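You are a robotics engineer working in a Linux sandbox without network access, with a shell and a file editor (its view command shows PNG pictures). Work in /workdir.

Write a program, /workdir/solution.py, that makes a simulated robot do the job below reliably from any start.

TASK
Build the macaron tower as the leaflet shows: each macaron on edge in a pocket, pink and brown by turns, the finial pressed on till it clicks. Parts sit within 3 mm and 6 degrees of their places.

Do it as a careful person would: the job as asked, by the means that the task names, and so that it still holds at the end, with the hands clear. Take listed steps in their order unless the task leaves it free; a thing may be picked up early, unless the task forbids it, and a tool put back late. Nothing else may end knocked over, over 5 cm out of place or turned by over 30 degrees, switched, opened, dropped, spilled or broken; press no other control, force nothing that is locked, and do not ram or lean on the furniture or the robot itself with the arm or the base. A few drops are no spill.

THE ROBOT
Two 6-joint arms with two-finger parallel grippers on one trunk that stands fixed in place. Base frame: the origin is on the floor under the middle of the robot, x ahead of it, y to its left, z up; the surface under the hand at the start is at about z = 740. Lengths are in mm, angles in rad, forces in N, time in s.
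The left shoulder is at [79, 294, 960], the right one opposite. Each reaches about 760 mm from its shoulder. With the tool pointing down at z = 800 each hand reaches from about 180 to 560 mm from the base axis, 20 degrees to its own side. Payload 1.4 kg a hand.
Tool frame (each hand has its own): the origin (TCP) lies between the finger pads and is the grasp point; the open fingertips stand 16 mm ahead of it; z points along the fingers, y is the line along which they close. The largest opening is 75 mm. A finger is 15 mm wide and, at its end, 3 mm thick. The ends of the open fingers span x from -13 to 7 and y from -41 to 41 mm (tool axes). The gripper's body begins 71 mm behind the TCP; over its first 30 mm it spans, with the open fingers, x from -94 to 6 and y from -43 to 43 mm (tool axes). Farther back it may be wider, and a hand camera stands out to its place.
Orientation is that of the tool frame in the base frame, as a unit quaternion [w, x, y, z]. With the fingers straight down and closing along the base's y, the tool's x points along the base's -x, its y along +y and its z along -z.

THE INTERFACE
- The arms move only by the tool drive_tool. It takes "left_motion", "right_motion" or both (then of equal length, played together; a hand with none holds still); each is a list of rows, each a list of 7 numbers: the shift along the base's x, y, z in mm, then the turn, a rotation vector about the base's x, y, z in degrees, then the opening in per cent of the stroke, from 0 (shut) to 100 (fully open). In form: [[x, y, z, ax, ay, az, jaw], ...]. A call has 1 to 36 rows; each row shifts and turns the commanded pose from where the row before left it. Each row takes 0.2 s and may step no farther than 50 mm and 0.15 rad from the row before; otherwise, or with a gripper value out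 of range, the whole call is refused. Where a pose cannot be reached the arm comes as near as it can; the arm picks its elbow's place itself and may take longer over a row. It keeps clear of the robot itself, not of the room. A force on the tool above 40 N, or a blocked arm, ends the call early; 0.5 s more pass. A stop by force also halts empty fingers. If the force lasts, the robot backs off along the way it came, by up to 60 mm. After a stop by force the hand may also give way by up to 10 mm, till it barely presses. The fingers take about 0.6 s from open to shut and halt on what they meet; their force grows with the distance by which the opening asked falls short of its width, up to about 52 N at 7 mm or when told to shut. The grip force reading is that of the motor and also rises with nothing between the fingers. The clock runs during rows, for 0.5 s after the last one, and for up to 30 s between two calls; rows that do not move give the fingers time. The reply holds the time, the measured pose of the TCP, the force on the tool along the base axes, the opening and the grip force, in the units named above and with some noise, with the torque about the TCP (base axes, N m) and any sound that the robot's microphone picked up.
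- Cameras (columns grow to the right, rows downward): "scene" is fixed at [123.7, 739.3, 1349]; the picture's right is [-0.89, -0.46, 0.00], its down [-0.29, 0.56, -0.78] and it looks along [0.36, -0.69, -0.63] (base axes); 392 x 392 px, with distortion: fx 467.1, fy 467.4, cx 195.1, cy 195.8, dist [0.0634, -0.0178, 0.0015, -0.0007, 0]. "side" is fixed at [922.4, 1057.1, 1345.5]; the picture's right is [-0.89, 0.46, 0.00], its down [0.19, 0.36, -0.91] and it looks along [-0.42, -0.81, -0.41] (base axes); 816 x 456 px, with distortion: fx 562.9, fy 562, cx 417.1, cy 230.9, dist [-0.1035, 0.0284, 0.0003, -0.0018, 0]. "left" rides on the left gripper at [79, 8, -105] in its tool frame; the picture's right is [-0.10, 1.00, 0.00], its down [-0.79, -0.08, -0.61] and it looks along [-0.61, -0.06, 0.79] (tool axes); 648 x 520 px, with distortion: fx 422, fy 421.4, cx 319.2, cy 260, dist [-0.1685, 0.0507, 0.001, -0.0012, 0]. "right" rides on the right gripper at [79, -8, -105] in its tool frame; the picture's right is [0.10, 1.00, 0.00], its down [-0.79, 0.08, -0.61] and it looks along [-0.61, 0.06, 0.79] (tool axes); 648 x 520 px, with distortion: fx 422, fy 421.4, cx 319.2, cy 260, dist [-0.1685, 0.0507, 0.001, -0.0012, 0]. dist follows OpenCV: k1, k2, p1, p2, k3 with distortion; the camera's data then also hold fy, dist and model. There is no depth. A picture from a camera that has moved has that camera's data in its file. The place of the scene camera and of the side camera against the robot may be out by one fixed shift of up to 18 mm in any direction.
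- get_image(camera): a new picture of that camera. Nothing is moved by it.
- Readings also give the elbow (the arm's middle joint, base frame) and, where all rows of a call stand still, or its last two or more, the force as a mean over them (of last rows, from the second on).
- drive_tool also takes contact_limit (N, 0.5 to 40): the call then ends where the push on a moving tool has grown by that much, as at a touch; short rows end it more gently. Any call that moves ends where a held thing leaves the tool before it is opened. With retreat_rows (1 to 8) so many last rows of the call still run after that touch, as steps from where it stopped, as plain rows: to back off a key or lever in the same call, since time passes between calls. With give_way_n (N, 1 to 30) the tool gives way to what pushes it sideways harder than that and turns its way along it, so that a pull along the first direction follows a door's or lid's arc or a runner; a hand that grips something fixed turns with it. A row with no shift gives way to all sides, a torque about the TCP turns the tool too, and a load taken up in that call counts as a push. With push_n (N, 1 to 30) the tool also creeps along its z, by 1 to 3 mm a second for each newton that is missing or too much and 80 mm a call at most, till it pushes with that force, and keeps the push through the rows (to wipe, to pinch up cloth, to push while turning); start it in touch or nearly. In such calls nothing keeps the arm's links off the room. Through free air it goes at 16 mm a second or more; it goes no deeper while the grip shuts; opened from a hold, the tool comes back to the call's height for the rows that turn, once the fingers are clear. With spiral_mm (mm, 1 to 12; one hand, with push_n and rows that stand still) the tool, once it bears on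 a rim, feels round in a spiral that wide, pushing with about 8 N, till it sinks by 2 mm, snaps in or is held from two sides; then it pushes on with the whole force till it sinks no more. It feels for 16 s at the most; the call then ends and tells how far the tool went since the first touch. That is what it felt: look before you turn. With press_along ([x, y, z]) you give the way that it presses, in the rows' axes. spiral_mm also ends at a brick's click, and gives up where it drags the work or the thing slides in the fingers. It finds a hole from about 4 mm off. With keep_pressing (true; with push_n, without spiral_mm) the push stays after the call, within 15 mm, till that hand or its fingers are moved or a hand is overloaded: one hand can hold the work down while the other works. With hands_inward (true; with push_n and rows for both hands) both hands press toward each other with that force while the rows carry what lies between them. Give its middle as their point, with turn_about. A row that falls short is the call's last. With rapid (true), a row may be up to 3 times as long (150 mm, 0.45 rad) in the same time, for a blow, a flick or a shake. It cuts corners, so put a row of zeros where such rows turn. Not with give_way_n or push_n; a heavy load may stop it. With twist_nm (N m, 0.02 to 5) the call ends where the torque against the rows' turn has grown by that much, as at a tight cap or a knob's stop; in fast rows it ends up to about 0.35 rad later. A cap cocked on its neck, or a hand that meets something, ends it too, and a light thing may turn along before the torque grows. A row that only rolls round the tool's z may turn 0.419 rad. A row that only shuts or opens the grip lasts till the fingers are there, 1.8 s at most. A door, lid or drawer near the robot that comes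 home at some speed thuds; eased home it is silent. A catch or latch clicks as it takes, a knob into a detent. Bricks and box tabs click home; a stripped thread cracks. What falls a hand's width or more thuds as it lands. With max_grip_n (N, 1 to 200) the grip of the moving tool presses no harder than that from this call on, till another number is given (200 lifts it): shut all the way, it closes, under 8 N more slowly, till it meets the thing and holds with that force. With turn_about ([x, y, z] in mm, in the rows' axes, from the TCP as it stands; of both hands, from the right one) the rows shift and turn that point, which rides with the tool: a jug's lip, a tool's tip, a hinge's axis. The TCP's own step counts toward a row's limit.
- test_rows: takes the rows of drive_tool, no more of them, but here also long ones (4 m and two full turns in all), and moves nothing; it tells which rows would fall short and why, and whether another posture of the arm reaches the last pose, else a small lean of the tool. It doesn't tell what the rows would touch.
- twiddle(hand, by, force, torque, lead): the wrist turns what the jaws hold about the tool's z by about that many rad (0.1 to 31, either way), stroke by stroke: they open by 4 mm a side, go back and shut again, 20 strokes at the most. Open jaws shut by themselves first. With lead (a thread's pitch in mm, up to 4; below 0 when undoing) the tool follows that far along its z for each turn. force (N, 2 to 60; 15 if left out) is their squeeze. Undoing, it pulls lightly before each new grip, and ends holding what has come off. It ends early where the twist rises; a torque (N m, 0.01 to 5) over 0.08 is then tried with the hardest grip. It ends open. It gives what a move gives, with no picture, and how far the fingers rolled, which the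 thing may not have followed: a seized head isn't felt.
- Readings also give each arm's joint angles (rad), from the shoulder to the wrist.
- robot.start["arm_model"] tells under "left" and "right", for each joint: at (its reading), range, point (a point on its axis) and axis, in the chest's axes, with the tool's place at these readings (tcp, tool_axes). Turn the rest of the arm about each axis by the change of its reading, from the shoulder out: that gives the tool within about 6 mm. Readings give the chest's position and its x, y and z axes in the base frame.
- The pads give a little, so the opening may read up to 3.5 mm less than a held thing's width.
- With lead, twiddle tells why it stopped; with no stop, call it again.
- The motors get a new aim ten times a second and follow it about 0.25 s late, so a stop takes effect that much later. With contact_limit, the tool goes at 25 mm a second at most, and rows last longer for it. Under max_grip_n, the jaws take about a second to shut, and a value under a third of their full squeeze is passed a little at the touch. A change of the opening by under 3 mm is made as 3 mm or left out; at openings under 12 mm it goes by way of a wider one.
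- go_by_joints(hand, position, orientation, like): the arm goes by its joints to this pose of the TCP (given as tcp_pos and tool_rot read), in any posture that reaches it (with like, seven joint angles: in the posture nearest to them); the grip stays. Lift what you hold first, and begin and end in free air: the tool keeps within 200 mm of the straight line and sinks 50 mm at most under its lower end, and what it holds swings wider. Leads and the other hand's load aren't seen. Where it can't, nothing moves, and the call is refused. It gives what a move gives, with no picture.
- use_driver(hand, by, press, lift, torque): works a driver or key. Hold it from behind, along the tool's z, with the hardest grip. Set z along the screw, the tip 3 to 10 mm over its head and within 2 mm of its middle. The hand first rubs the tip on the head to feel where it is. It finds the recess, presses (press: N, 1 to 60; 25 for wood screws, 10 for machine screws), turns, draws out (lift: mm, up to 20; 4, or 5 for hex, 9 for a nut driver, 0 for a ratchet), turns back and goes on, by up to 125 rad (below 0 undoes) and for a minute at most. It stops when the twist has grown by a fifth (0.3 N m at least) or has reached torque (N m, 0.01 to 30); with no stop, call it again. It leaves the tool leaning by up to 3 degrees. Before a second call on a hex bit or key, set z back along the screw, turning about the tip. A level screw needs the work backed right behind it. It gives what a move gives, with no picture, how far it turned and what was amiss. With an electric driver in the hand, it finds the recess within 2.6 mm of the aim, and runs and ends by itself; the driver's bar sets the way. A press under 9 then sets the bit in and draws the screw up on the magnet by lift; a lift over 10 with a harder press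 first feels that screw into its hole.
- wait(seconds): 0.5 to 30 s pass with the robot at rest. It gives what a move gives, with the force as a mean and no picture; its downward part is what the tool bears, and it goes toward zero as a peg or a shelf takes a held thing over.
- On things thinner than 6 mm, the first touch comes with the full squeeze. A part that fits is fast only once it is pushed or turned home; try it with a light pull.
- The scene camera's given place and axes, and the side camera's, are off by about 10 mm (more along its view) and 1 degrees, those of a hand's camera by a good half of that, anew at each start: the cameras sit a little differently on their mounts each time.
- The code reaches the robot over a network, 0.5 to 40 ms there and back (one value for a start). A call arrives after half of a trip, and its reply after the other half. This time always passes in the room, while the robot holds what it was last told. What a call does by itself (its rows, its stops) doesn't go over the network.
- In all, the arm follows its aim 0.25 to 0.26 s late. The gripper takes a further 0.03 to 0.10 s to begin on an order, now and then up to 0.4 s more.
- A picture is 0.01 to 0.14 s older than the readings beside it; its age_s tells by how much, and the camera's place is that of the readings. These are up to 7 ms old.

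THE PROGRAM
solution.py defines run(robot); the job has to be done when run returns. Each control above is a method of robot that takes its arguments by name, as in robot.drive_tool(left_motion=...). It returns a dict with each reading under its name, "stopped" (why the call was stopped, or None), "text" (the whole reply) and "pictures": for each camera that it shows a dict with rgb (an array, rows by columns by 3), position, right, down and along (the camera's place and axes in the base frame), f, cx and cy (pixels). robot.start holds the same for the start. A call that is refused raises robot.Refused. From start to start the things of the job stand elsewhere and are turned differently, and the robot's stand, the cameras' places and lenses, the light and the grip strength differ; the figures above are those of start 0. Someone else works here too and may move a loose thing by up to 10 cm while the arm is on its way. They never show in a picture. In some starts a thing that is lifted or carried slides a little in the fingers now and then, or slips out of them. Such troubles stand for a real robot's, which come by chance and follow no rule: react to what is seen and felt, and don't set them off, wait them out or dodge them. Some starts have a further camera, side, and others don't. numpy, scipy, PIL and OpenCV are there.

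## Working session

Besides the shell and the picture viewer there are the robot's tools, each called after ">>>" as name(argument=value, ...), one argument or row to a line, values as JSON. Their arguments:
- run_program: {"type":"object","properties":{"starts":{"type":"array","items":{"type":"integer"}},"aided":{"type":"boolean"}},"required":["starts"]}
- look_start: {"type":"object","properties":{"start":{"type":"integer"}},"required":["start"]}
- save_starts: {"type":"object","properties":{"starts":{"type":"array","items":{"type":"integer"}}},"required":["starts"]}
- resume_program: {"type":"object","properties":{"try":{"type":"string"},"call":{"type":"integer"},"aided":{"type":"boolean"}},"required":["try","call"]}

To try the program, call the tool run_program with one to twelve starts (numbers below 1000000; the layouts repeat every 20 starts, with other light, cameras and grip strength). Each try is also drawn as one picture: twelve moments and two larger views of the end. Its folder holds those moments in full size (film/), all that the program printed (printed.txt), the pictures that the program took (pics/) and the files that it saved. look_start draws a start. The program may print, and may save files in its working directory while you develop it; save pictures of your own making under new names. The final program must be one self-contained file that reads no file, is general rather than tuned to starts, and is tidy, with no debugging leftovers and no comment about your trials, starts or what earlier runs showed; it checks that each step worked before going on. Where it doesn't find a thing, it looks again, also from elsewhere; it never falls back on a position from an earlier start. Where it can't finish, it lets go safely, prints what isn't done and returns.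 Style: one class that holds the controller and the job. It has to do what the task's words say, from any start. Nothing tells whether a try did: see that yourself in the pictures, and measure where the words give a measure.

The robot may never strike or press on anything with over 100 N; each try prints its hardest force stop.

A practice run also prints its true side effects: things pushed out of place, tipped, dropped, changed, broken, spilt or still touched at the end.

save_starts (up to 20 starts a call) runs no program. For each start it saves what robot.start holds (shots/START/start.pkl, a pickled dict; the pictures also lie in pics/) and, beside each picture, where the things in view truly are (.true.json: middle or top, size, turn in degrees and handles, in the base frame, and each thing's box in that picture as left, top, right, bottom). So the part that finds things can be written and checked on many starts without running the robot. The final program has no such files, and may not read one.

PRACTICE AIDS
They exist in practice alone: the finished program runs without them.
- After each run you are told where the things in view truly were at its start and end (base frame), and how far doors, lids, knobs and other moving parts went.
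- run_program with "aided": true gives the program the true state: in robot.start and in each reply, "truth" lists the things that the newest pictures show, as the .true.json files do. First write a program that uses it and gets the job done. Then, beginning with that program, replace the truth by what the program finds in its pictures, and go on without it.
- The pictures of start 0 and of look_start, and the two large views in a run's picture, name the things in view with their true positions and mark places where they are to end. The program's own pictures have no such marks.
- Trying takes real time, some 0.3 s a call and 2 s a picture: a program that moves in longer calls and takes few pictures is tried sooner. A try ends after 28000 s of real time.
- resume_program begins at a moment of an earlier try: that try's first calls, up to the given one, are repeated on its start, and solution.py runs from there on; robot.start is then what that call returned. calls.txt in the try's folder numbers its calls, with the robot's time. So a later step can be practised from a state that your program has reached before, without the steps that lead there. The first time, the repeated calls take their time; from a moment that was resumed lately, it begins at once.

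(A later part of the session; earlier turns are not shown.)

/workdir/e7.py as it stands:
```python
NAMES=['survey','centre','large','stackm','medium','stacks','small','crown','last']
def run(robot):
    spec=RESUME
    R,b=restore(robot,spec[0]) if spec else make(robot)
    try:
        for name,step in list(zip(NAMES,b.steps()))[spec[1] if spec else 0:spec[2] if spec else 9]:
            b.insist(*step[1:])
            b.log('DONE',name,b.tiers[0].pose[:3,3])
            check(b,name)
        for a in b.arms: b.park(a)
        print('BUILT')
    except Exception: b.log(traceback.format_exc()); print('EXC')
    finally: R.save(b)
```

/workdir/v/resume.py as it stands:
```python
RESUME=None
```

```bash
cd /workdir && cat > t95.py <<'E'
import glob,cv2,numpy as np,os,re
rows={}
for d in sorted(glob.glob('shots/*'))+sorted(glob.glob('runs/*_start*')):
    n=int(re.findall(r'(\d+)$',d)[0])
    for cam in('left','right'):
        f=f'{d}/pics/000_{cam}.png'
        if not os.path.exists(f) or (n,cam) in rows: continue
        i=cv2.imread(f)[:400:4,::4]
        rows[n,cam]=(n,n%20,cam,round((i.min(2)>250).mean(),2),int(np.median(i)))
R=sorted(rows.values(),key=lambda r:-r[4]); print(len(R))
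for r in R[:10]+R[-6:]: print(*r)
print([(r[0],r[4]) for r in R if r[1]==5 and r[2]=='right'])
E
python3 t95.py
```

```text
218
205 5 right 0.54 254
74 14 left 0.04 178
131 11 left 0.0 163
128 8 left 0.0 161
132 12 left 0.0 159
134 14 left 0.0 159
83 3 left 0.0 158
111 11 left 0.0 157
76 16 left 0.0 151
108 8 left 0.0 150
4 4 left 0.0 66
106 6 left 0.0 66
120 0 right 0.0 65
134 14 right 0.0 65
144 4 left 0.0 59
2 2 left 0.0 53
[(205, 254), (1045, 123), (5, 116), (145, 107), (1005, 106), (1125, 104), (1105, 100), (1165, 98), (1025, 97), (1065, 88), (1185, 84), (125, 84), (1085, 83), (105, 79), (1145, 76)]
```

```bash
cd /workdir && for s in 200 202 204; do echo "=== $s"; grep "WHEN\|INJECT\|TROUBLE\|DONE\|STUDIED\|TEXT\|Error" runs/047_start$s/log.txt | cut -c1-190 | sed 's/the left arm was stopped: //; s/the right arm was stopped: //' | grep -v "injected drop"; done
```

```text
=== 200
[0 p0 0s] WHEN {'macaron': (4, 13, 19), 'small tier': (1,)}
[49 p22 109s] DONE survey [475.39  47.28 767.44]
[60 p24 144s] DONE centre [381.94  35.4  766.67]
[128 p37 257s] INJECTED 19 29 [348.3, 93.0, 866.8]
[135 p40 273s] STUDIED [346.57 105.23 761.44] [('p', [335.0, 370.0, 765.0], 83), ('b', [431.0, 250.0, 750.0], 0)] []
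[142 p43 322s] STUDIED [430.53 250.31 750.11] [('b', [433.0, 251.0, 751.0], 0)] []
[249 p66 540s] STUDIED [460.1  178.81 767.49] [('b', [467.0, 139.0, 750.0], 0)] []
[274 p73 610s] STUDIED [461.98 180.82 764.24] [('b', [449.0, 139.0, 750.0], 0)] []
[299 p80 691s] STUDIED [460.19 179.81 763.9 ] [('b', [459.0, 151.0, 751.0], 0)] []
[323 p87 760s] STUDIED [460.36 179.49 765.42] [('b', [458.0, 147.0, 751.0], 0)] []
[333 p89 807s] INJECTED 18 36 [429.3, 175.6, 845.5]
[340 p92 824s] STUDIED [425.42 183.4  761.44] [('b', [400.0, 185.0, 753.0], 8)] []
[366 p100 899s] STUDIED [459.49 179.93 767.94] [('b', [452.0, 144.0, 750.0], 0)] []
[414 p111 1012s] DONE large [383.74  33.02 765.79]
[436 p115 1045s] DONE stackm [383.23  32.86 766.48]
[445 p116 1060s] TROUBLE the left hand doesn't get down to the green macaron
[452 p119 1081s] STUDIED [ 300.56 -128.91  766.71] [] []
[502 p128 1187s] INJECTED 5 30 [371.6, -161.7, 896.2]
[509 p131 1200s] STUDIED [ 367.79 -155.65  761.44] [('g', [338.0, -185.0, 764.0], 29)] []
[592 p148 1344s] DONE medium [388.41  35.33 772.16]
[600 p149 1360s] INJECTED 16 24 [337.6, 54.1, 1001.1]
[658 p175 1501s] TROUBLE no hand can bring a small tier to its place
[715 p201 1675s] TROUBLE no hand can bring a small tier to its place
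[772 p227 1849s] TROUBLE no hand can bring a small tier to its place
    b.insist(*step[1:]); b.log('DONE',name,b.tiers[0].pose[:3,3]); check(b,name)
    raise RuntimeError(f"no hand can bring a {things[0].name} to its place")
RuntimeError: no hand can bring a small tier to its place
=== 202
[0 p0 0s] WHEN {'macaron': (2, 12, 19), 'medium tier': (1,)}
[49 p22 100s] DONE survey [544.71  44.53 767.43]
[60 p24 140s] DONE centre [415.48  20.4  768.43]
[89 p29 194s] INJECTED 9 36 [371.5, 198.5, 882.8]
[96 p32 210s] STUDIED [363.82 204.93 761.43] [('p', [364.0, 241.0, 765.0], 22), ('y', [506.0, -201.0, 768.0], 82)] []
[109 p35 261s] TROUBLE the pink macaron isn't in the left hand as it should be
[261 p64 499s] DONE large [419.1   23.74 767.18]
[270 p65 522s] INJECTED 22 36 [437.7, 147.3, 921.5]
[277 p68 536s] TROUBLE a brown macaron is missing
[284 p71 556s] STUDIED [362.42 -22.3  788.04] [('y', [506.0, -201.0, 768.0], 82), ('p', [415.0, 63.0, 781.0], 1), ('b', [438.0, -10.0, 782.0], 0)] []
[291 p74 604s] STUDIED [414.97  62.88 781.39] [('b', [437.0, -10.0, 778.0], 0), ('p', [414.0, 62.0, 777.0], 1)] []
[298 p77 647s] STUDIED [436.75 -10.01 777.86] [('p', [414.0, 62.0, 777.0], 1), ('b', [439.0, -9.0, 781.0], 1)] []
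[305 p80 695s] STUDIED [477.8   73.74 786.91] [('b', [439.0, -9.0, 781.0], 1), ('p', [413.0, 63.0, 776.0], 0)] []
[312 p83 722s] STUDIED [438.61  -9.19 780.97] [('p', [413.0, 63.0, 776.0], 0), ('b', [438.0, -9.0, 781.0], 0)] []
[319 p86 770s] STUDIED [413.1   62.89 775.91] [('b', [437.0, -11.0, 778.0], 0), ('p', [414.0, 62.0, 777.0], 1)] []
[325 p89 804s] STUDIED [422.1   99.41 786.92] [('p', [414.0, 63.0, 777.0], 1), ('b', [437.0, -9.0, 778.0], 0)] []
[332 p92 851s] STUDIED [436.93  -9.34 777.72] [('p', [414.0, 63.0, 777.0], 1), ('b', [438.0, -9.0, 781.0], 0)] []
[353 p97 944s] TROUBLE no hand can bring a pink macaron to its place
[359 p100 989s] STUDIED [413.94  63.11 777.33] [('b', [530.0, 334.0, 752.0], 0), ('p', [414.0, 62.0, 778.0], 1)] []
[366 p103 1038s] STUDIED [530.29 333.94 752.05] [('p', [414.0, 62.0, 778.0], 1), ('b', [530.0, 335.0, 750.0], 0)] []
[368 p104 1054s] TROUBLE no hand can bring a pink macaron to its place
[374 p107 1096s] STUDIED [413.77  62.45 777.54] [('b', [530.0, 335.0, 750.0], 0), ('p', [414.0, 62.0, 777.0], 1)] []
[381 p110 1145s] STUDIED [529.62 334.89 749.7 ] [('p', [414.0, 62.0, 777.0], 1), ('b', [529.0, 335.0, 750.0], 0)] []
[383 p111 1160s] TROUBLE no hand can bring a pink macaron to its place
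[389 p114 1202s] STUDIED [413.93  62.46 777.43] [('b', [529.0, 335.0, 750.0], 0), ('p', [414.0, 62.0, 777.0], 1)] []
[396 p117 1252s] STUDIED [529.4  335.48 750.24] [('p', [414.0, 62.0, 777.0], 1), ('b', [529.0, 336.0, 750.0], 0)] []
[398 p118 1267s] TROUBLE no hand can bring a pink macaron to its place
[404 p121 1309s] STUDIED [413.79  62.24 777.39] [('b', [529.0, 336.0, 750.0], 0), ('p', [414.0, 62.0, 777.0], 1)] []
[411 p124 1359s] STUDIED [529.28 335.76 749.77] [('p', [414.0, 62.0, 777.0], 1), ('b', [529.0, 336.0, 750.0], 0)] []
[413 p125 1374s] TROUBLE no hand can bring a pink macaron to its place
[419 p128 1416s] STUDIED [413.77  62.15 777.49] [('b', [529.0, 336.0, 750.0], 0), ('p', [414.0, 62.0, 778.0], 1)] []
[426 p131 1465s] STUDIED [529.18 335.5  749.72] [('p', [414.0, 62.0, 778.0], 1), ('b', [529.0, 336.0, 750.0], 0)] []
[428 p132 1478s] TROUBLE no hand can bring a pink macaron to its place
[434 p135 1520s] STUDIED [413.83  61.98 777.56] [('b', [529.0, 336.0, 750.0], 0), ('p', [414.0, 62.0, 778.0], 1)] []
[441 p138 1569s] STUDIED [529.41 335.68 749.97] [('p', [414.0, 62.0, 778.0], 1), ('b', [529.0, 335.0, 750.0], 0)] []
[443 p139 1583s] TROUBLE no hand can bring a pink macaron to its place
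[449 p142 1626s] STUDIED [414.07  62.31 777.71] [('b', [529.0, 335.0, 750.0], 0), ('p', [414.0, 62.0, 777.0], 1)] []
[456 p145 1675s] STUDIED [529.36 335.38 749.67] [('p', [414.0, 62.0, 777.0], 1), ('b', [529.0, 335.0, 750.0], 0)] []
[458 p146 1689s] TROUBLE no hand can bring a pink macaron to its place
    b.insist(*step[1:]); b.log('DONE',name,b.tiers[0].pose[:3,3]); check(b,name)
    raise RuntimeError(f"no hand can bring a {things[0].name} to its place")
RuntimeError: no hand can bring a pink macaron to its place
=== 204
[0 p0 0s] WHEN {'macaron': (2, 12, 18), 'small tier': (1,)}
[26 p12 56s] TROUBLE not all tiers were found
[75 p34 161s] DONE survey [573.14 -43.37 767.29]
[87 p36 208s] DONE centre [408.88 -56.53 767.72]
[116 p41 269s] INJECTED 5 36 [410.6, 132.8, 888.1]
[123 p44 286s] STUDIED [408.56 138.61 761.29] [('b', [409.0, 202.0, 770.0], 64)] []
[129 p47 330s] STUDIED [408.88 201.74 769.86] [('b', [409.0, 201.0, 769.0], 65)] []
[279 p77 580s] DONE large [413.23 -58.57 768.67]
[301 p81 611s] DONE stackm [409.34 -60.7  768.29]
[352 p90 708s] TEXT ['heard: thud']
[352 p90 708s] INJECTED 17 33 [430.8, -146.6, 959.9]
[359 p93 722s] STUDIED [ 431.22 -145.98  761.29] [] ['green']
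[365 p96 755s] STUDIED [ 569.   -113.21  759.29] [('g', [564.0, -107.0, 753.0], 1)] []
[454 p116 915s] DONE medium [410.53 -56.29 767.39]
[463 p117 942s] INJECTED 28 36 [381.4, -155.7, 988.8]
[525 p144 1108s] TROUBLE the small tier isn't where it was
[585 p171 1273s] TROUBLE the small tier isn't where it was
[646 p198 1445s] TROUBLE the small tier isn't where it was
    b.insist(*step[1:]); b.log('DONE',name,b.tiers[0].pose[:3,3]); check(b,name)
    raise RuntimeError(f"the {thing.name} isn't where it was")
RuntimeError: the small tier isn't where it was
```

```bash
cd /workdir && ls && cat go.sh fin.sh && wc -l src/*
```

```text
an5.py
an6.py
cmp.py
core.py
dbg.py
dev.py
dr.sh
e10.py
e11.py
e12.py
e5.py
e6.py
e7.py
e8.py
e9.py
ed.py
ends.py
fin.sh
fit2.py
fit4.py
go.sh
kin.py
lay.py
lg.sh
lib0.py
lint.py
m.py
mk.sh
off.py
old
pics
pl.py
r.sh
replay.py
rows.py
runs
sh.py
shots
shp.py
sm.sh
solution.py
src
start0
t1.py
t10.py
t11.py
t12.py
t13.py
t14.py
t15.py
t16.py
t17.py
t18.py
t19.py
t2.py
t20.py
t21.py
t22.py
t23.py
t24.py
t25.py
t26.py
t27.py
t28.py
t29.py
t3.py
t30.py
t31.py
t32.py
t33.py
t4.py
t40.py
t41.py
t42.py
t43.py
t44.py
t45.py
t46.py
t47.py
t48.py
t49.py
t5.py
t50.py
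t51.py
t52.py
t53.py
t54.py
t55.py
t56.py
t6.py
t60.py
t61.py
t62.py
t63.py
t64.py
t65.py
t66.py
t67.py
t68.py
t69.py
t7.py
t70.py
t71.py
t72.py
t73.py
t74.py
t75.py
t76.py
t77.py
t78.py
t79.py
t8.py
t80.py
t81.py
t82.py
t83.py
t84.py
t85.py
t86.py
t87.py
t88.py
t89.py
t9.py
t90.py
t91.py
t92.py
t93.py
t94.py
t95.py
tidy1.py
v
vis0.py
#!/bin/bash
# usage: go.sh ['RUN/ck.pkl',from,to]
cd /workdir; echo "RESUME=${1:-None}" > v/resume.py; ./mk.sh dev.py v/resume.py e7.py
#!/bin/bash
# builds the final solution.py (no logging)
cd /workdir; cat src/*.py | grep -v '^ *self\.log(\|^ *check(self' > solution.py
python3 -c "import ast;ast.parse(open('solution.py').read())"; grep -n "\.log(\"\|check(\|pickle\|open(" solution.py; wc -l solution.py
   142 src/00_head.py
    59 src/10_const.py
    93 src/20_arm.py
   134 src/30_move.py
   291 src/40_see.py
    38 src/45_outline.py
   283 src/50_find.py
   161 src/60_calib.py
   164 src/70_plan.py
   119 src/75_handle.py
   259 src/80_job.py
     4 src/90_run.py
  1747 total
```

```bash
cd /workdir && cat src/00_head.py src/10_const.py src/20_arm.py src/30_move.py
```

```text
"""Builds the macaron tower of the leaflet with two soft arms and their hand cameras.

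Lengths are in mm, angles in rad and poses are 4 x 4 matrices. Every part is a body of
revolution about its own z axis. The joint readings only bring a hand near its work: each
grasp and each placing is steered by fitting the known shapes to that hand's pictures.
"""
import itertools
from copy import copy
from types import SimpleNamespace

import cv2
import numpy as np
from numpy.linalg import inv, norm
from scipy.optimize import least_squares

X, Y, Z = np.eye(3)
DEG = np.pi / 180


def record(**fields):
    """A bundle of fields that equals only itself."""
    return SimpleNamespace(identity=object(), **fields)


def frame(turn=(0, 0, 0), place=(0, 0, 0)):
    """A pose from a rotation vector (or matrix) and a position."""
    pose = np.eye(4)
    turn = np.asarray(turn, float)
    pose[:3, :3] = turn if turn.ndim == 2 else cv2.Rodrigues(turn)[0]
    pose[:3, 3] = place
    return pose


def shift(*place):
    return frame(place=np.ravel(place))


def gap(a, b):
    """Shift and turn, along the outer axes, that lead from pose a to pose b."""
    return np.r_[b[:3, 3] - a[:3, 3], cv2.Rodrigues(b[:3, :3] @ a[:3, :3].T)[0].ravel()]


def moved(pose, step):
    """The pose after such a shift and turn."""
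    return frame(frame(step[3:])[:3, :3] @ pose[:3, :3], pose[:3, 3] + step[:3])


def apply(pose, points):
    return np.asarray(points, float) @ pose[:3, :3].T + pose[:3, 3]


def unit(v):
    return v / (norm(v, axis=-1, keepdims=True) + 1e-12)


def heading(v):
    return np.arctan2(v[1], v[0])


def wrap(angle, period=2 * np.pi):
    return (angle + period / 2) % period - period / 2


def pointing(place, yaw=0.0, lean=0.0, roll=0.0):
    """Tool pose with the fingers down and tipped by lean toward yaw; unrolled, its camera trails behind."""
    return shift(place) @ frame(yaw * Z) @ frame((np.pi - lean) * Y) @ frame(-roll * Z)


def lying(place, yaw):
    """Pose of a body whose axis is level and points along yaw."""
    return shift(place) @ frame(yaw * Z) @ frame(np.pi / 2 * Y)


def levelled(pose):
    """The same body, spun about its axis so that its y axis is level."""
    return pose @ frame(np.arctan2(-pose[2, 1], -pose[2, 0]) * Z)


def spins(notch):
    """All turns about z by multiples of this angle."""
    return np.array([frame(a * Z) for a in np.arange(0, 2 * np.pi - 0.01, notch)])


def around(pose):
    """The pose, shifted by a little and by some more to all sides."""
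    return [shift(apply(turn, far * X)) @ pose for far in (15, 24) for turn in spins(np.pi / 4)]


def spun_like(pose, like, notch):
    """The upright pose, spun by the multiple of notch that brings it nearest to like."""
    turn = heading(like[:, 0]) - heading(pose[:, 0])
    return pose @ frame((turn - wrap(turn, notch)) * Z)


def aligned(pose, goal):
    """The body at the goal's place and along the goal's axis, either way round, turned as little as can be."""
    axis = goal[:3, 2] * np.sign(goal[:3, 2] @ pose[:3, 2])
    normal = np.cross(pose[:3, 2], axis)
    return moved(pose, np.r_[goal[:3, 3] - pose[:3, 3], unit(normal) * np.arctan2(norm(normal), pose[:3, 2] @ axis)])


def blur(image, sigma):
    return cv2.GaussianBlur(image, (0, 0), sigma)


def sample(image, pixels):
    """Image values between the pixels."""
    at = np.clip(pixels, -9, 9999).astype(np.float32).reshape(-1, pixels.shape[-2], 2)
    values = cv2.remap(image, at, None, cv2.INTER_LINEAR, borderMode=cv2.BORDER_REPLICATE)
    return values.reshape(pixels.shape[:-1] + image.shape[2:])


def solid(*profile):
    """A convex body of revolution from its (radius, height) corners, listed upward."""
    corners = np.array([(0, profile[0][1]), *profile, (0, profile[-1][1])], float)
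    sides = np.diff(corners, axis=0)
    normals = unit(sides @ [[0, -1], [1, 0]])
    ring = np.exp(2j * np.pi * np.arange(48) / 48)
    skin = np.array([(r * at.real, r * at.imag, z) for r, z in profile for at in ring])
    return record(normals=normals, offsets=(normals * corners[:-1]).sum(1), skin=skin, size=norm(corners, axis=1).max())


def post(radius, low, high):
    return solid((radius, low), (radius, high))


def ball(radius, height):
    return solid(*[(radius * np.cos(a), height + radius * np.sin(a)) for a in np.linspace(-1.45, 1.45, 13)])


def fixture(name, place, *bodies):
    """Something that is only in the way."""
    return record(name=name, colour=None, pose=shift(place), parts=bodies, solids=bodies)


def barrier(name, edge, toward, *profiles):
    """A straight obstacle, as the side of a huge round one; each profile lists (overhang, height) corners."""
    huge = 1e6
    bodies = [solid(*[(huge + out, z) for out, z in corners]) for corners in profiles]
    return fixture(name, edge - huge * toward, *bodies)


class TowerBuilder:
    """Holds what is known of the arms and of the things on the table, moves the arms and does the job."""

    STROKE, HOVER = 75.0, 42.0  # the widest opening; how far over its work a hand arrives
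    PARKED = np.array([0, -0.3, 1.15, 0.45, np.pi / 2, 0])  # an arm raised high above the other one's work
    LEVER = np.array([450.0, 320, 210, 150, 255, 256])  # how much a rad of each joint counts as travel

    FEEL, PRESS = 7, 30  # the pushes in N that set a part on its peg and that click the finial home
    EASE, NOTCH = 3.0, 7.5 * DEG  # how far each finger backs off to let go; the step between the grasps that are tried
    REGRASP, HOPELESS = 2.5, 30.0  # in the planner's costs: putting a thing down on the way; a way not worth trying

    # The tiers, measured from the top of their plates. Pockets lie on a ring, the first one along x. Turned by
    # any multiple of its notch, a tier has a pocket in line with a pink one and one of each tier between.
    TIERS = {"large tier": dict(pockets=8, ring=76.0, rim=98.0, base=26.0, notch=360 * DEG, colours=("pink", "brown")),
             "medium tier": dict(pockets=6, ring=56.0, rim=77.0, base=4.0, notch=30 * DEG, colours=("green",)),
             "small tier": dict(pockets=3, ring=39.0, rim=60.0, base=4.0, notch=60 * DEG, colours=("yellow",))}
    POCKET, WALL, WALL_TOP = (12.2, 19.4), 2.5, 9.0  # inner half sizes along and across the ring's radius
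    PLAY = np.array([0, 2.4, 1.0])  # of a macaron in its pocket: down, along and across
    COLUMN, COLUMN_TOP, PEG_TOP = 11.0, 52.0, 64.0
    PEG = record(parts=[solid((5.9, 52.5), (5.9, 62.6), (3.9, 64.6))])  # as its gold shows above the column
    ROCK = 3.5 * DEG  # how far a tier tilts on its peg under an uneven load
    RADIUS, THICK, TRAY_FLOOR = 20.5, 22.0, 4.0  # of a macaron, and where it stands in its tray
    KNOB, FINIAL = 11.75, 38.2  # the radius and the length of the finial
    CROSSBAR = 166  # how far the trunk's crossbar, which overhangs the table, reaches forward
    LEAFLET = 420  # its width; it stands behind the parts and leans away
    SPACING, SIGHT = 1.2, 600  # between the points at which an outline is looked for; how far off things can be told
    DOUBT = (8, 8, 6, 0.02, 0.02, 0.1)  # how far a thing usually is shifted and turned from where it was last seen
    COUNTS = {"pink": 4, "brown": 4, "green": 6, "yellow": 3, "gold": 1}
    HUES = {"pink": 16 * DEG, "brown": 41 * DEG, "gold": 70 * DEG, "yellow": 78 * DEG, "green": 112 * DEG}

    # A finger's cross sections: tool z, x of its far edge, thickness. Its near side is flat.
    FINGER = np.array([(16, -3.5, 1.0), (-16.8, -29.2, 6.7), (-45, -51.3, 18.2), (-60, -80, 22.5)])
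    FINGER_SIDE = 6.0

    def __init__(self, robot):
        self.robot = robot
        self.reply = robot.start
        self.random = np.random.default_rng(0)
        self.table = 740.0
        self.left, self.right = self.arms = [self.make_arm(hand) for hand in ("left", "right")]
        self.tiers = [self.make_tier(name) for name in self.TIERS]
        self.parts, self.tower, self.trays, self.missing, self.sightings = [], [], [], [], []
        chest = robot.start["chest position"][2]
        self.trunk = [barrier("crossbar", self.CROSSBAR * X, X, [(0, chest - 157), (0, chest - 87)])]
        self.trunk += [fixture("shoulder", arm.base, post(48, -46, 90)) for arm in self.arms]
        self.room, self.leaflet, self.area, self.home = [], None, None, None
        self.way, self.shunned, self.clicked = None, [], False

    @property
    def things(self):
        """All that is known to stand around."""
        known = self.tiers + self.parts + self.trays + self.trunk + self.room
        return [thing for thing in known if thing.pose is not None and thing not in (self.left.held, self.right.held)]

    @property
    def top(self):
        """The highest tier of the tower so far."""
        return [tier for tier in self.tiers if tier in self.tower][-1]

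    # ---------------------------------------------------------------- arm model

    def make_arm(self, hand):
        """The arm's chain, laid out at the posture where its forearm and tool point straight ahead."""
        start = self.robot.start
        model, used = start["arm_model"][hand], [0, 1, 3, 4, 5, 6]
        chest = np.array(start["chest position"])
        at, axes = np.array(model["at"])[used], unit(np.array(model["axis"])[used])
        points = np.array(model["point"])[used] + chest
        zero = np.array([0, 0, np.pi / 2, 0, np.pi / 2, 0])
        turned, pivots, signs = np.eye(4), [], []
        for point, axis, angle, along in zip(points, axes, zero - at, (Z, Y, Y, Y, Z, X)):
            pivots.append(apply(turned, point))
            signs.append(np.sign(turned[:3, :3] @ axis @ along))
            turned = turned @ shift(point) @ frame(axis * angle) @ shift(-point)
        pivots.append(apply(turned, np.array(model["tcp"]) + chest))
        pivots[4] = pivots[5] = np.array([pivots[4][0], pivots[4][1], pivots[5][2]])
        arm = record(name=hand, side=1 if hand == "left" else -1, base=pivots[0], zero=zero,
                     links=np.diff(pivots, axis=0) * [1, 0, 1], signs=np.array(signs),
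                     limits=np.array(model["range"])[used], errors=np.zeros(16),
                     held=None, grasp=None, origin=None, jaw=self.STROKE, width=start[hand + "_width"])
        arm.q = self.solve(arm, self.read_pose(arm, start))
        arm.mount = inv(self.read_pose(arm, start)) @ self.camera_pose(start["pictures"][hand])
        arm.eye, arm.optics = arm.mount.copy(), self.optics(start["pictures"][hand])
        return arm

    @staticmethod
    def read_pose(arm, reply):
        w, *v = reply[arm.name + "_tool_rot"]
        return frame(2 * np.arctan2(norm(v), w) * unit(np.array(v)), reply[arm.name + "_tcp_pos"])

    @staticmethod
    def camera_pose(picture):
        u, _, v = np.linalg.svd(np.array([picture["right"], picture["down"], picture["along"]]).T)
        return frame(u @ v, picture["position"])

    @staticmethod
    def chain(arm, q):
        """Tool pose, joint axes and joint places of the ideal arm at the joint angles q."""
        turn, place, axes, places = np.eye(3), arm.base, [], []
        for axis, sign, angle, link in zip((Z, Y, Y, Y, Z, X), arm.signs, q - arm.zero, arm.links):
            axes.append(turn @ axis * sign)
            places.append(place)
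            turn = turn @ cv2.Rodrigues(axis * sign * angle)[0]
            place = place + turn @ link
        return frame(turn @ np.array([[0, 0, 1], [0, 1, 0], [-1, 0, 0]]), place), np.array(axes), np.array(places)

    @staticmethod
    def solve(arm, tool):
        """Joint angles of the ideal arm for a tool pose; beyond its reach the elbow is straight."""
        turn = tool[:3, :3] @ np.array([[0, 0, -1], [0, 1, 0], [1, 0, 0]])
        wrist = tool[:3, 3] - turn @ arm.links[5] - arm.base
        yaw = heading(wrist)
        c, s = np.cos(yaw), np.sin(yaw)
        rest = np.array([[c, s, 0], [-s, c, 0], [0, 0, 1]]) @ turn
        pitch = np.arctan2(-rest[2, 0], rest[0, 0])
        offset, upper, fore, last = arm.links[:4, 0] - 1j * arm.links[:4, 2]
        span = np.hypot(*wrist[:2]) - 1j * wrist[2] - offset - last * np.exp(1j * pitch)
        bend = (abs(span) ** 2 - abs(upper) ** 2 - abs(fore) ** 2) / (2 * abs(upper) * abs(fore))
        elbow = np.arccos(min(max(bend, -1), 1)) - np.angle(fore / upper)
        shoulder = np.angle(span) - np.angle(upper + fore * np.exp(1j * elbow))
        angles = [yaw, wrap(shoulder), elbow, wrap(pitch - shoulder - elbow), np.arcsin(min(max(rest[1, 0], -1), 1)),
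                  np.arctan2(-rest[1, 2], rest[1, 1])]
        return arm.zero + arm.signs * angles

    @staticmethod
    def slack(arm, q):
        """How far the joints are from their limits, and the elbow from being straight."""
        return min((q - arm.limits[:, 0]).min(), (arm.limits[:, 1] - q).min(), (q[2] - 0.55) / 2)

    def weight_torques(self, arm, q):
        """Roughly what gravity asks of the four joints that sag, in N m, beyond a middling posture."""
        tool, axes, places = self.chain(arm, q)
        masses = np.array([1.3, 1.0, 0.5, 0.9])
        middles = np.array([places[1:3].mean(0), places[2:4].mean(0), places[4], apply(tool, (-35, 0, -100))])
        levers = [masses[first:] @ (middles[first:] - places[first + 1]) for first in range(4)]
        torques = np.array([axis[1] * lever[0] - axis[0] * lever[1] for axis, lever in zip(axes[1:], levers)]) / 102
        return torques - [8.5, 4.5, 0, 0]

    def misreading(self, arm, q, errors):
        """True minus read joint angles: an offset for each joint, and the sag under gravity."""
        return errors[:6] + np.r_[0, errors[6:10] * self.weight_torques(arm, q), 0]

    def hand_at(self, arm, q=None, errors=None):
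        """Where the fingers truly are at these readings."""
        q, errors = arm.q if q is None else q, arm.errors if errors is None else errors
        return self.chain(arm, q + self.misreading(arm, q, errors))[0] @ frame(errors[13:], errors[10:13])

    def readings_for(self, arm, hand):
        """The readings at which the fingers truly are at this pose."""
        true = self.solve(arm, hand @ inv(frame(arm.errors[13:], arm.errors[10:13])))
        return true - self.misreading(arm, true - arm.errors[:6], arm.errors)

    # ---------------------------------------------------------------- motion

    def drive(self, arm, steps, jaw=None, **options):
        """Sends the steps as rows, cut to length; a stop that no option asked for is an error."""
        arm.jaw = arm.jaw if jaw is None else float(np.clip(jaw, 0, self.STROKE))
        rows = []
        for step in np.array(steps, float):
            parts = int(max(norm(step[:3]) / 48, norm(step[3:]) / 0.145)) + 1
            row = np.r_[step[:3] / parts, step[3:] / parts / DEG, arm.jaw / self.STROKE * 100]
            rows += [row.tolist()] * parts
        for first in range(0, len(rows), 36):
            self.reply = self.robot.drive_tool(**{arm.name + "_motion": rows[first:first + 36]}, **options)
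            arm.q, arm.width = self.solve(arm, self.read_pose(arm, self.reply)), self.reply[arm.name + "_width"]
            self.clicked |= any(sound in str(self.reply.get("heard")) for sound in ("snap", "click"))
            if self.reply["stopped"] and not {"contact_limit", "push_n"} & set(options):
                raise RuntimeError(f"the {arm.name} arm was stopped: {self.reply['stopped']}")

    def follow(self, arm, path, pace=36.0, rest=2, **options):
        """Runs through these readings from where the arm is, easing in and out; pace is in mm a row."""
        path = np.array([arm.q, *path])
        lengths = np.r_[0, np.cumsum(norm(np.diff(path, axis=0) * self.LEVER, axis=1) + 1e-6)]
        count = int(lengths[-1] / pace) + 3
        speeds = np.minimum(np.minimum(np.arange(1, count + 1), np.arange(count, 0, -1)), 3)
        marks = np.r_[0, np.cumsum(speeds)] / speeds.sum() * lengths[-1]
        poses = [self.chain(arm, q)[0] for q in np.array([np.interp(marks, lengths, angles) for angles in path.T]).T]
        self.drive(arm, [gap(a, b) for a, b in zip(poses, poses[1:])] + [np.zeros(6)] * rest, **options)

    def straight(self, arm, start, goal):
        """Readings along the straight line between two poses of the hand."""
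        step = gap(start, goal)
        count = int(norm(step[:3]) / 12 + norm(step[3:]) / 0.1) + 1
        return [self.readings_for(arm, moved(start, step * at / count)) for at in range(1, count + 1)]

    def raised(self, pose, height):
        """The pose that much higher; from under the crossbar the way up slants forward."""
        return shift(height * (Z + X * np.interp(pose[0, 3] - self.CROSSBAR, (5, 25), (1, 0)))) @ pose

    def upward(self, arm, height):
        """Readings straight up from where the hand is, as far as the arm can follow."""
        hand = self.hand_at(arm)
        path = self.straight(arm, hand, self.raised(hand, height))
        return list(itertools.takewhile(lambda q: self.slack(arm, q) > 0, path))

    def approach(self, arm, goal, heights, **options):
        """Brings the hand to these heights above the goal; each call also mends part of the error left so far."""
        last = self.hand_at(arm)[2, 3] - goal[2, 3]
        for height in heights:
            was, aim = (self.chain(arm, self.readings_for(arm, self.raised(goal, up)))[0] for up in (last, height))
            error = gap(self.chain(arm, arm.q)[0], was)
            if norm(error[:3]) > 25:
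                raise RuntimeError(f"the {arm.name} hand is too far off its work")
            gains = [np.interp(norm(error[:3]), (1, 3), (0.6, 0.95)),
                     np.interp(norm(error[3:]), (0.01, 0.03), (0.3, 0.9))]
            step = gap(was, aim) + error * np.repeat(gains, 3)
            count = 2 + int(norm(step[:3]) / 9 + norm(step[3:]) / 0.06)
            self.drive(arm, [step / count] * count + [np.zeros(6)] * (count > 2), **options)
            last = height

    def hand_points(self, arm, width):
        """Points on the fingers, the gripper's body and the camera with its stalk."""
        body = np.mgrid[-94:7:12.5, -48:49:12, -92:-66:25].reshape(3, -1).T
        motor = [(-44 + 32 * np.cos(a), 32 * np.sin(a), z) for a in np.arange(0, 6.2, 0.52) for z in (-130, -170, -210)]
        camera = apply(arm.mount, np.mgrid[-13:14:13, -13:14:13, -38:-11:13].reshape(3, -1).T)
        stalk = np.linspace((-10, 0, -119), (80, 0, -119), 8)
        return np.vstack([self.finger_points(width, np.linspace(16, -66, 16)), body, motor, camera, stalk])

    def clearance(self, arm, postures, points, ignore=(), sunk=0.0):
        """How near these points of the hand, and the wrist, come to the table and the things in each posture."""
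        clouds, around = [], 38 * np.vstack([np.eye(3), -np.eye(3)])
        for q in postures:
            _, axes, places = self.chain(arm, q + self.misreading(arm, q, arm.errors))
            hand, wrist = apply(self.hand_at(arm, q), points), places[4] - 70 * axes[4]
            clouds.append(np.vstack([hand, wrist + around, places[3] + around]))
        clouds = np.array(clouds)
        nearest = clouds[..., 2] - self.table + sunk
        for thing in self.things:
            if thing not in ignore:
                near = norm(clouds - thing.pose[:3, 3], axis=-1) < max(body.size for body in thing.solids) + 30
                if near.any():
                    nearest[near] = np.minimum(nearest[near], self.distance(clouds[near], [thing]))
        return nearest.min(1)

    def travel(self, arm, goal, rise=0.0, **options):
        """Goes straight up by rise and then to a pose."""
        lead = self.upward(arm, rise) if rise else []
        path = self.find_path(arm, lead[-1] if lead else arm.q, self.readings_for(arm, goal), options.get("jaw", 0))
        if path is None:
            raise RuntimeError(f"the {arm.name} arm has no free way")
        self.follow(arm, [*lead, *path[1:]], **options)

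    def find_path(self, arm, begin, end, jaw=0.0):
        """Readings from one posture to another, with the arm lifted and swung to clear all things; or None."""
        points = self.hand_points(arm, max(arm.width, jaw))
        if arm.held:
            points = np.vstack([points] + [apply(arm.grasp, body.skin[::3]) for body in arm.held.solids])

        def spare(path):
            """The room beyond a margin that grows from both ends of the path; nearly touching counts tenfold."""
            room = self.clearance(arm, path, points)
            gone = np.r_[0, np.cumsum(norm(np.diff(path, axis=0) * self.LEVER, axis=1))]
            margin = np.minimum(22, np.minimum(room[0] + 0.2 * gone, room[-1] + 0.2 * (gone[-1] - gone)) - 2)
            return (room - margin).min() + 10 * min(0, room.min() - min(5, room[0] - 3, room[-1] - 3))

        at = np.linspace(0, 1, 121)[:, None]
        across, arch = np.clip(1.4 * at - 0.2, 0, 1), np.minimum(1, 4 * np.minimum(at, 1 - at))
        detours = itertools.product(np.arange(0, 0.75, 0.07), (0, 0.2, 0.4, -0.3), (0, 0.25, -0.2, -0.4))
        best = (-22, None)
        for lift, draw, swing in sorted(detours, key=lambda detour: np.abs(detour).sum()):
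            bulge = arch * [arm.side * swing, -lift - draw, draw, 0.6 * lift, 0, 0]
            path = begin + (end - begin) * (across if lift else at) + bulge
            path[1:-1] = np.clip(path[1:-1], np.minimum(arm.limits[:, 0] + 0.03, np.minimum(begin, end)),
                                 np.maximum(arm.limits[:, 1] - 0.03, np.maximum(begin, end)))
            if spare(path[::8]) > best[0] + 1:
                best = max(best, (spare(path), path), key=lambda rated: rated[0])
            if best[0] > -1:
                break
        return best[1]

    @staticmethod
    def azimuth(arm, point):
        return heading(point - arm.base)

    def above(self, arm, yaw, reach, height, lean=0.0, roll=0.0):
        """A pose of the hand over the table, told from its own shoulder; yaw and roll count outward."""
        place = np.r_[arm.base[:2] + reach * np.array([np.cos(yaw), np.sin(yaw * arm.side)]), self.table + height]
        return pointing(place, yaw * arm.side, lean, roll * arm.side)

    def park(self, arm):
        if norm(arm.q - self.PARKED) > 0.3:
            self.travel(arm, self.hand_at(arm, self.PARKED), rest=0)

    def other(self, arm):
        return self.left if arm is self.right else self.right
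```

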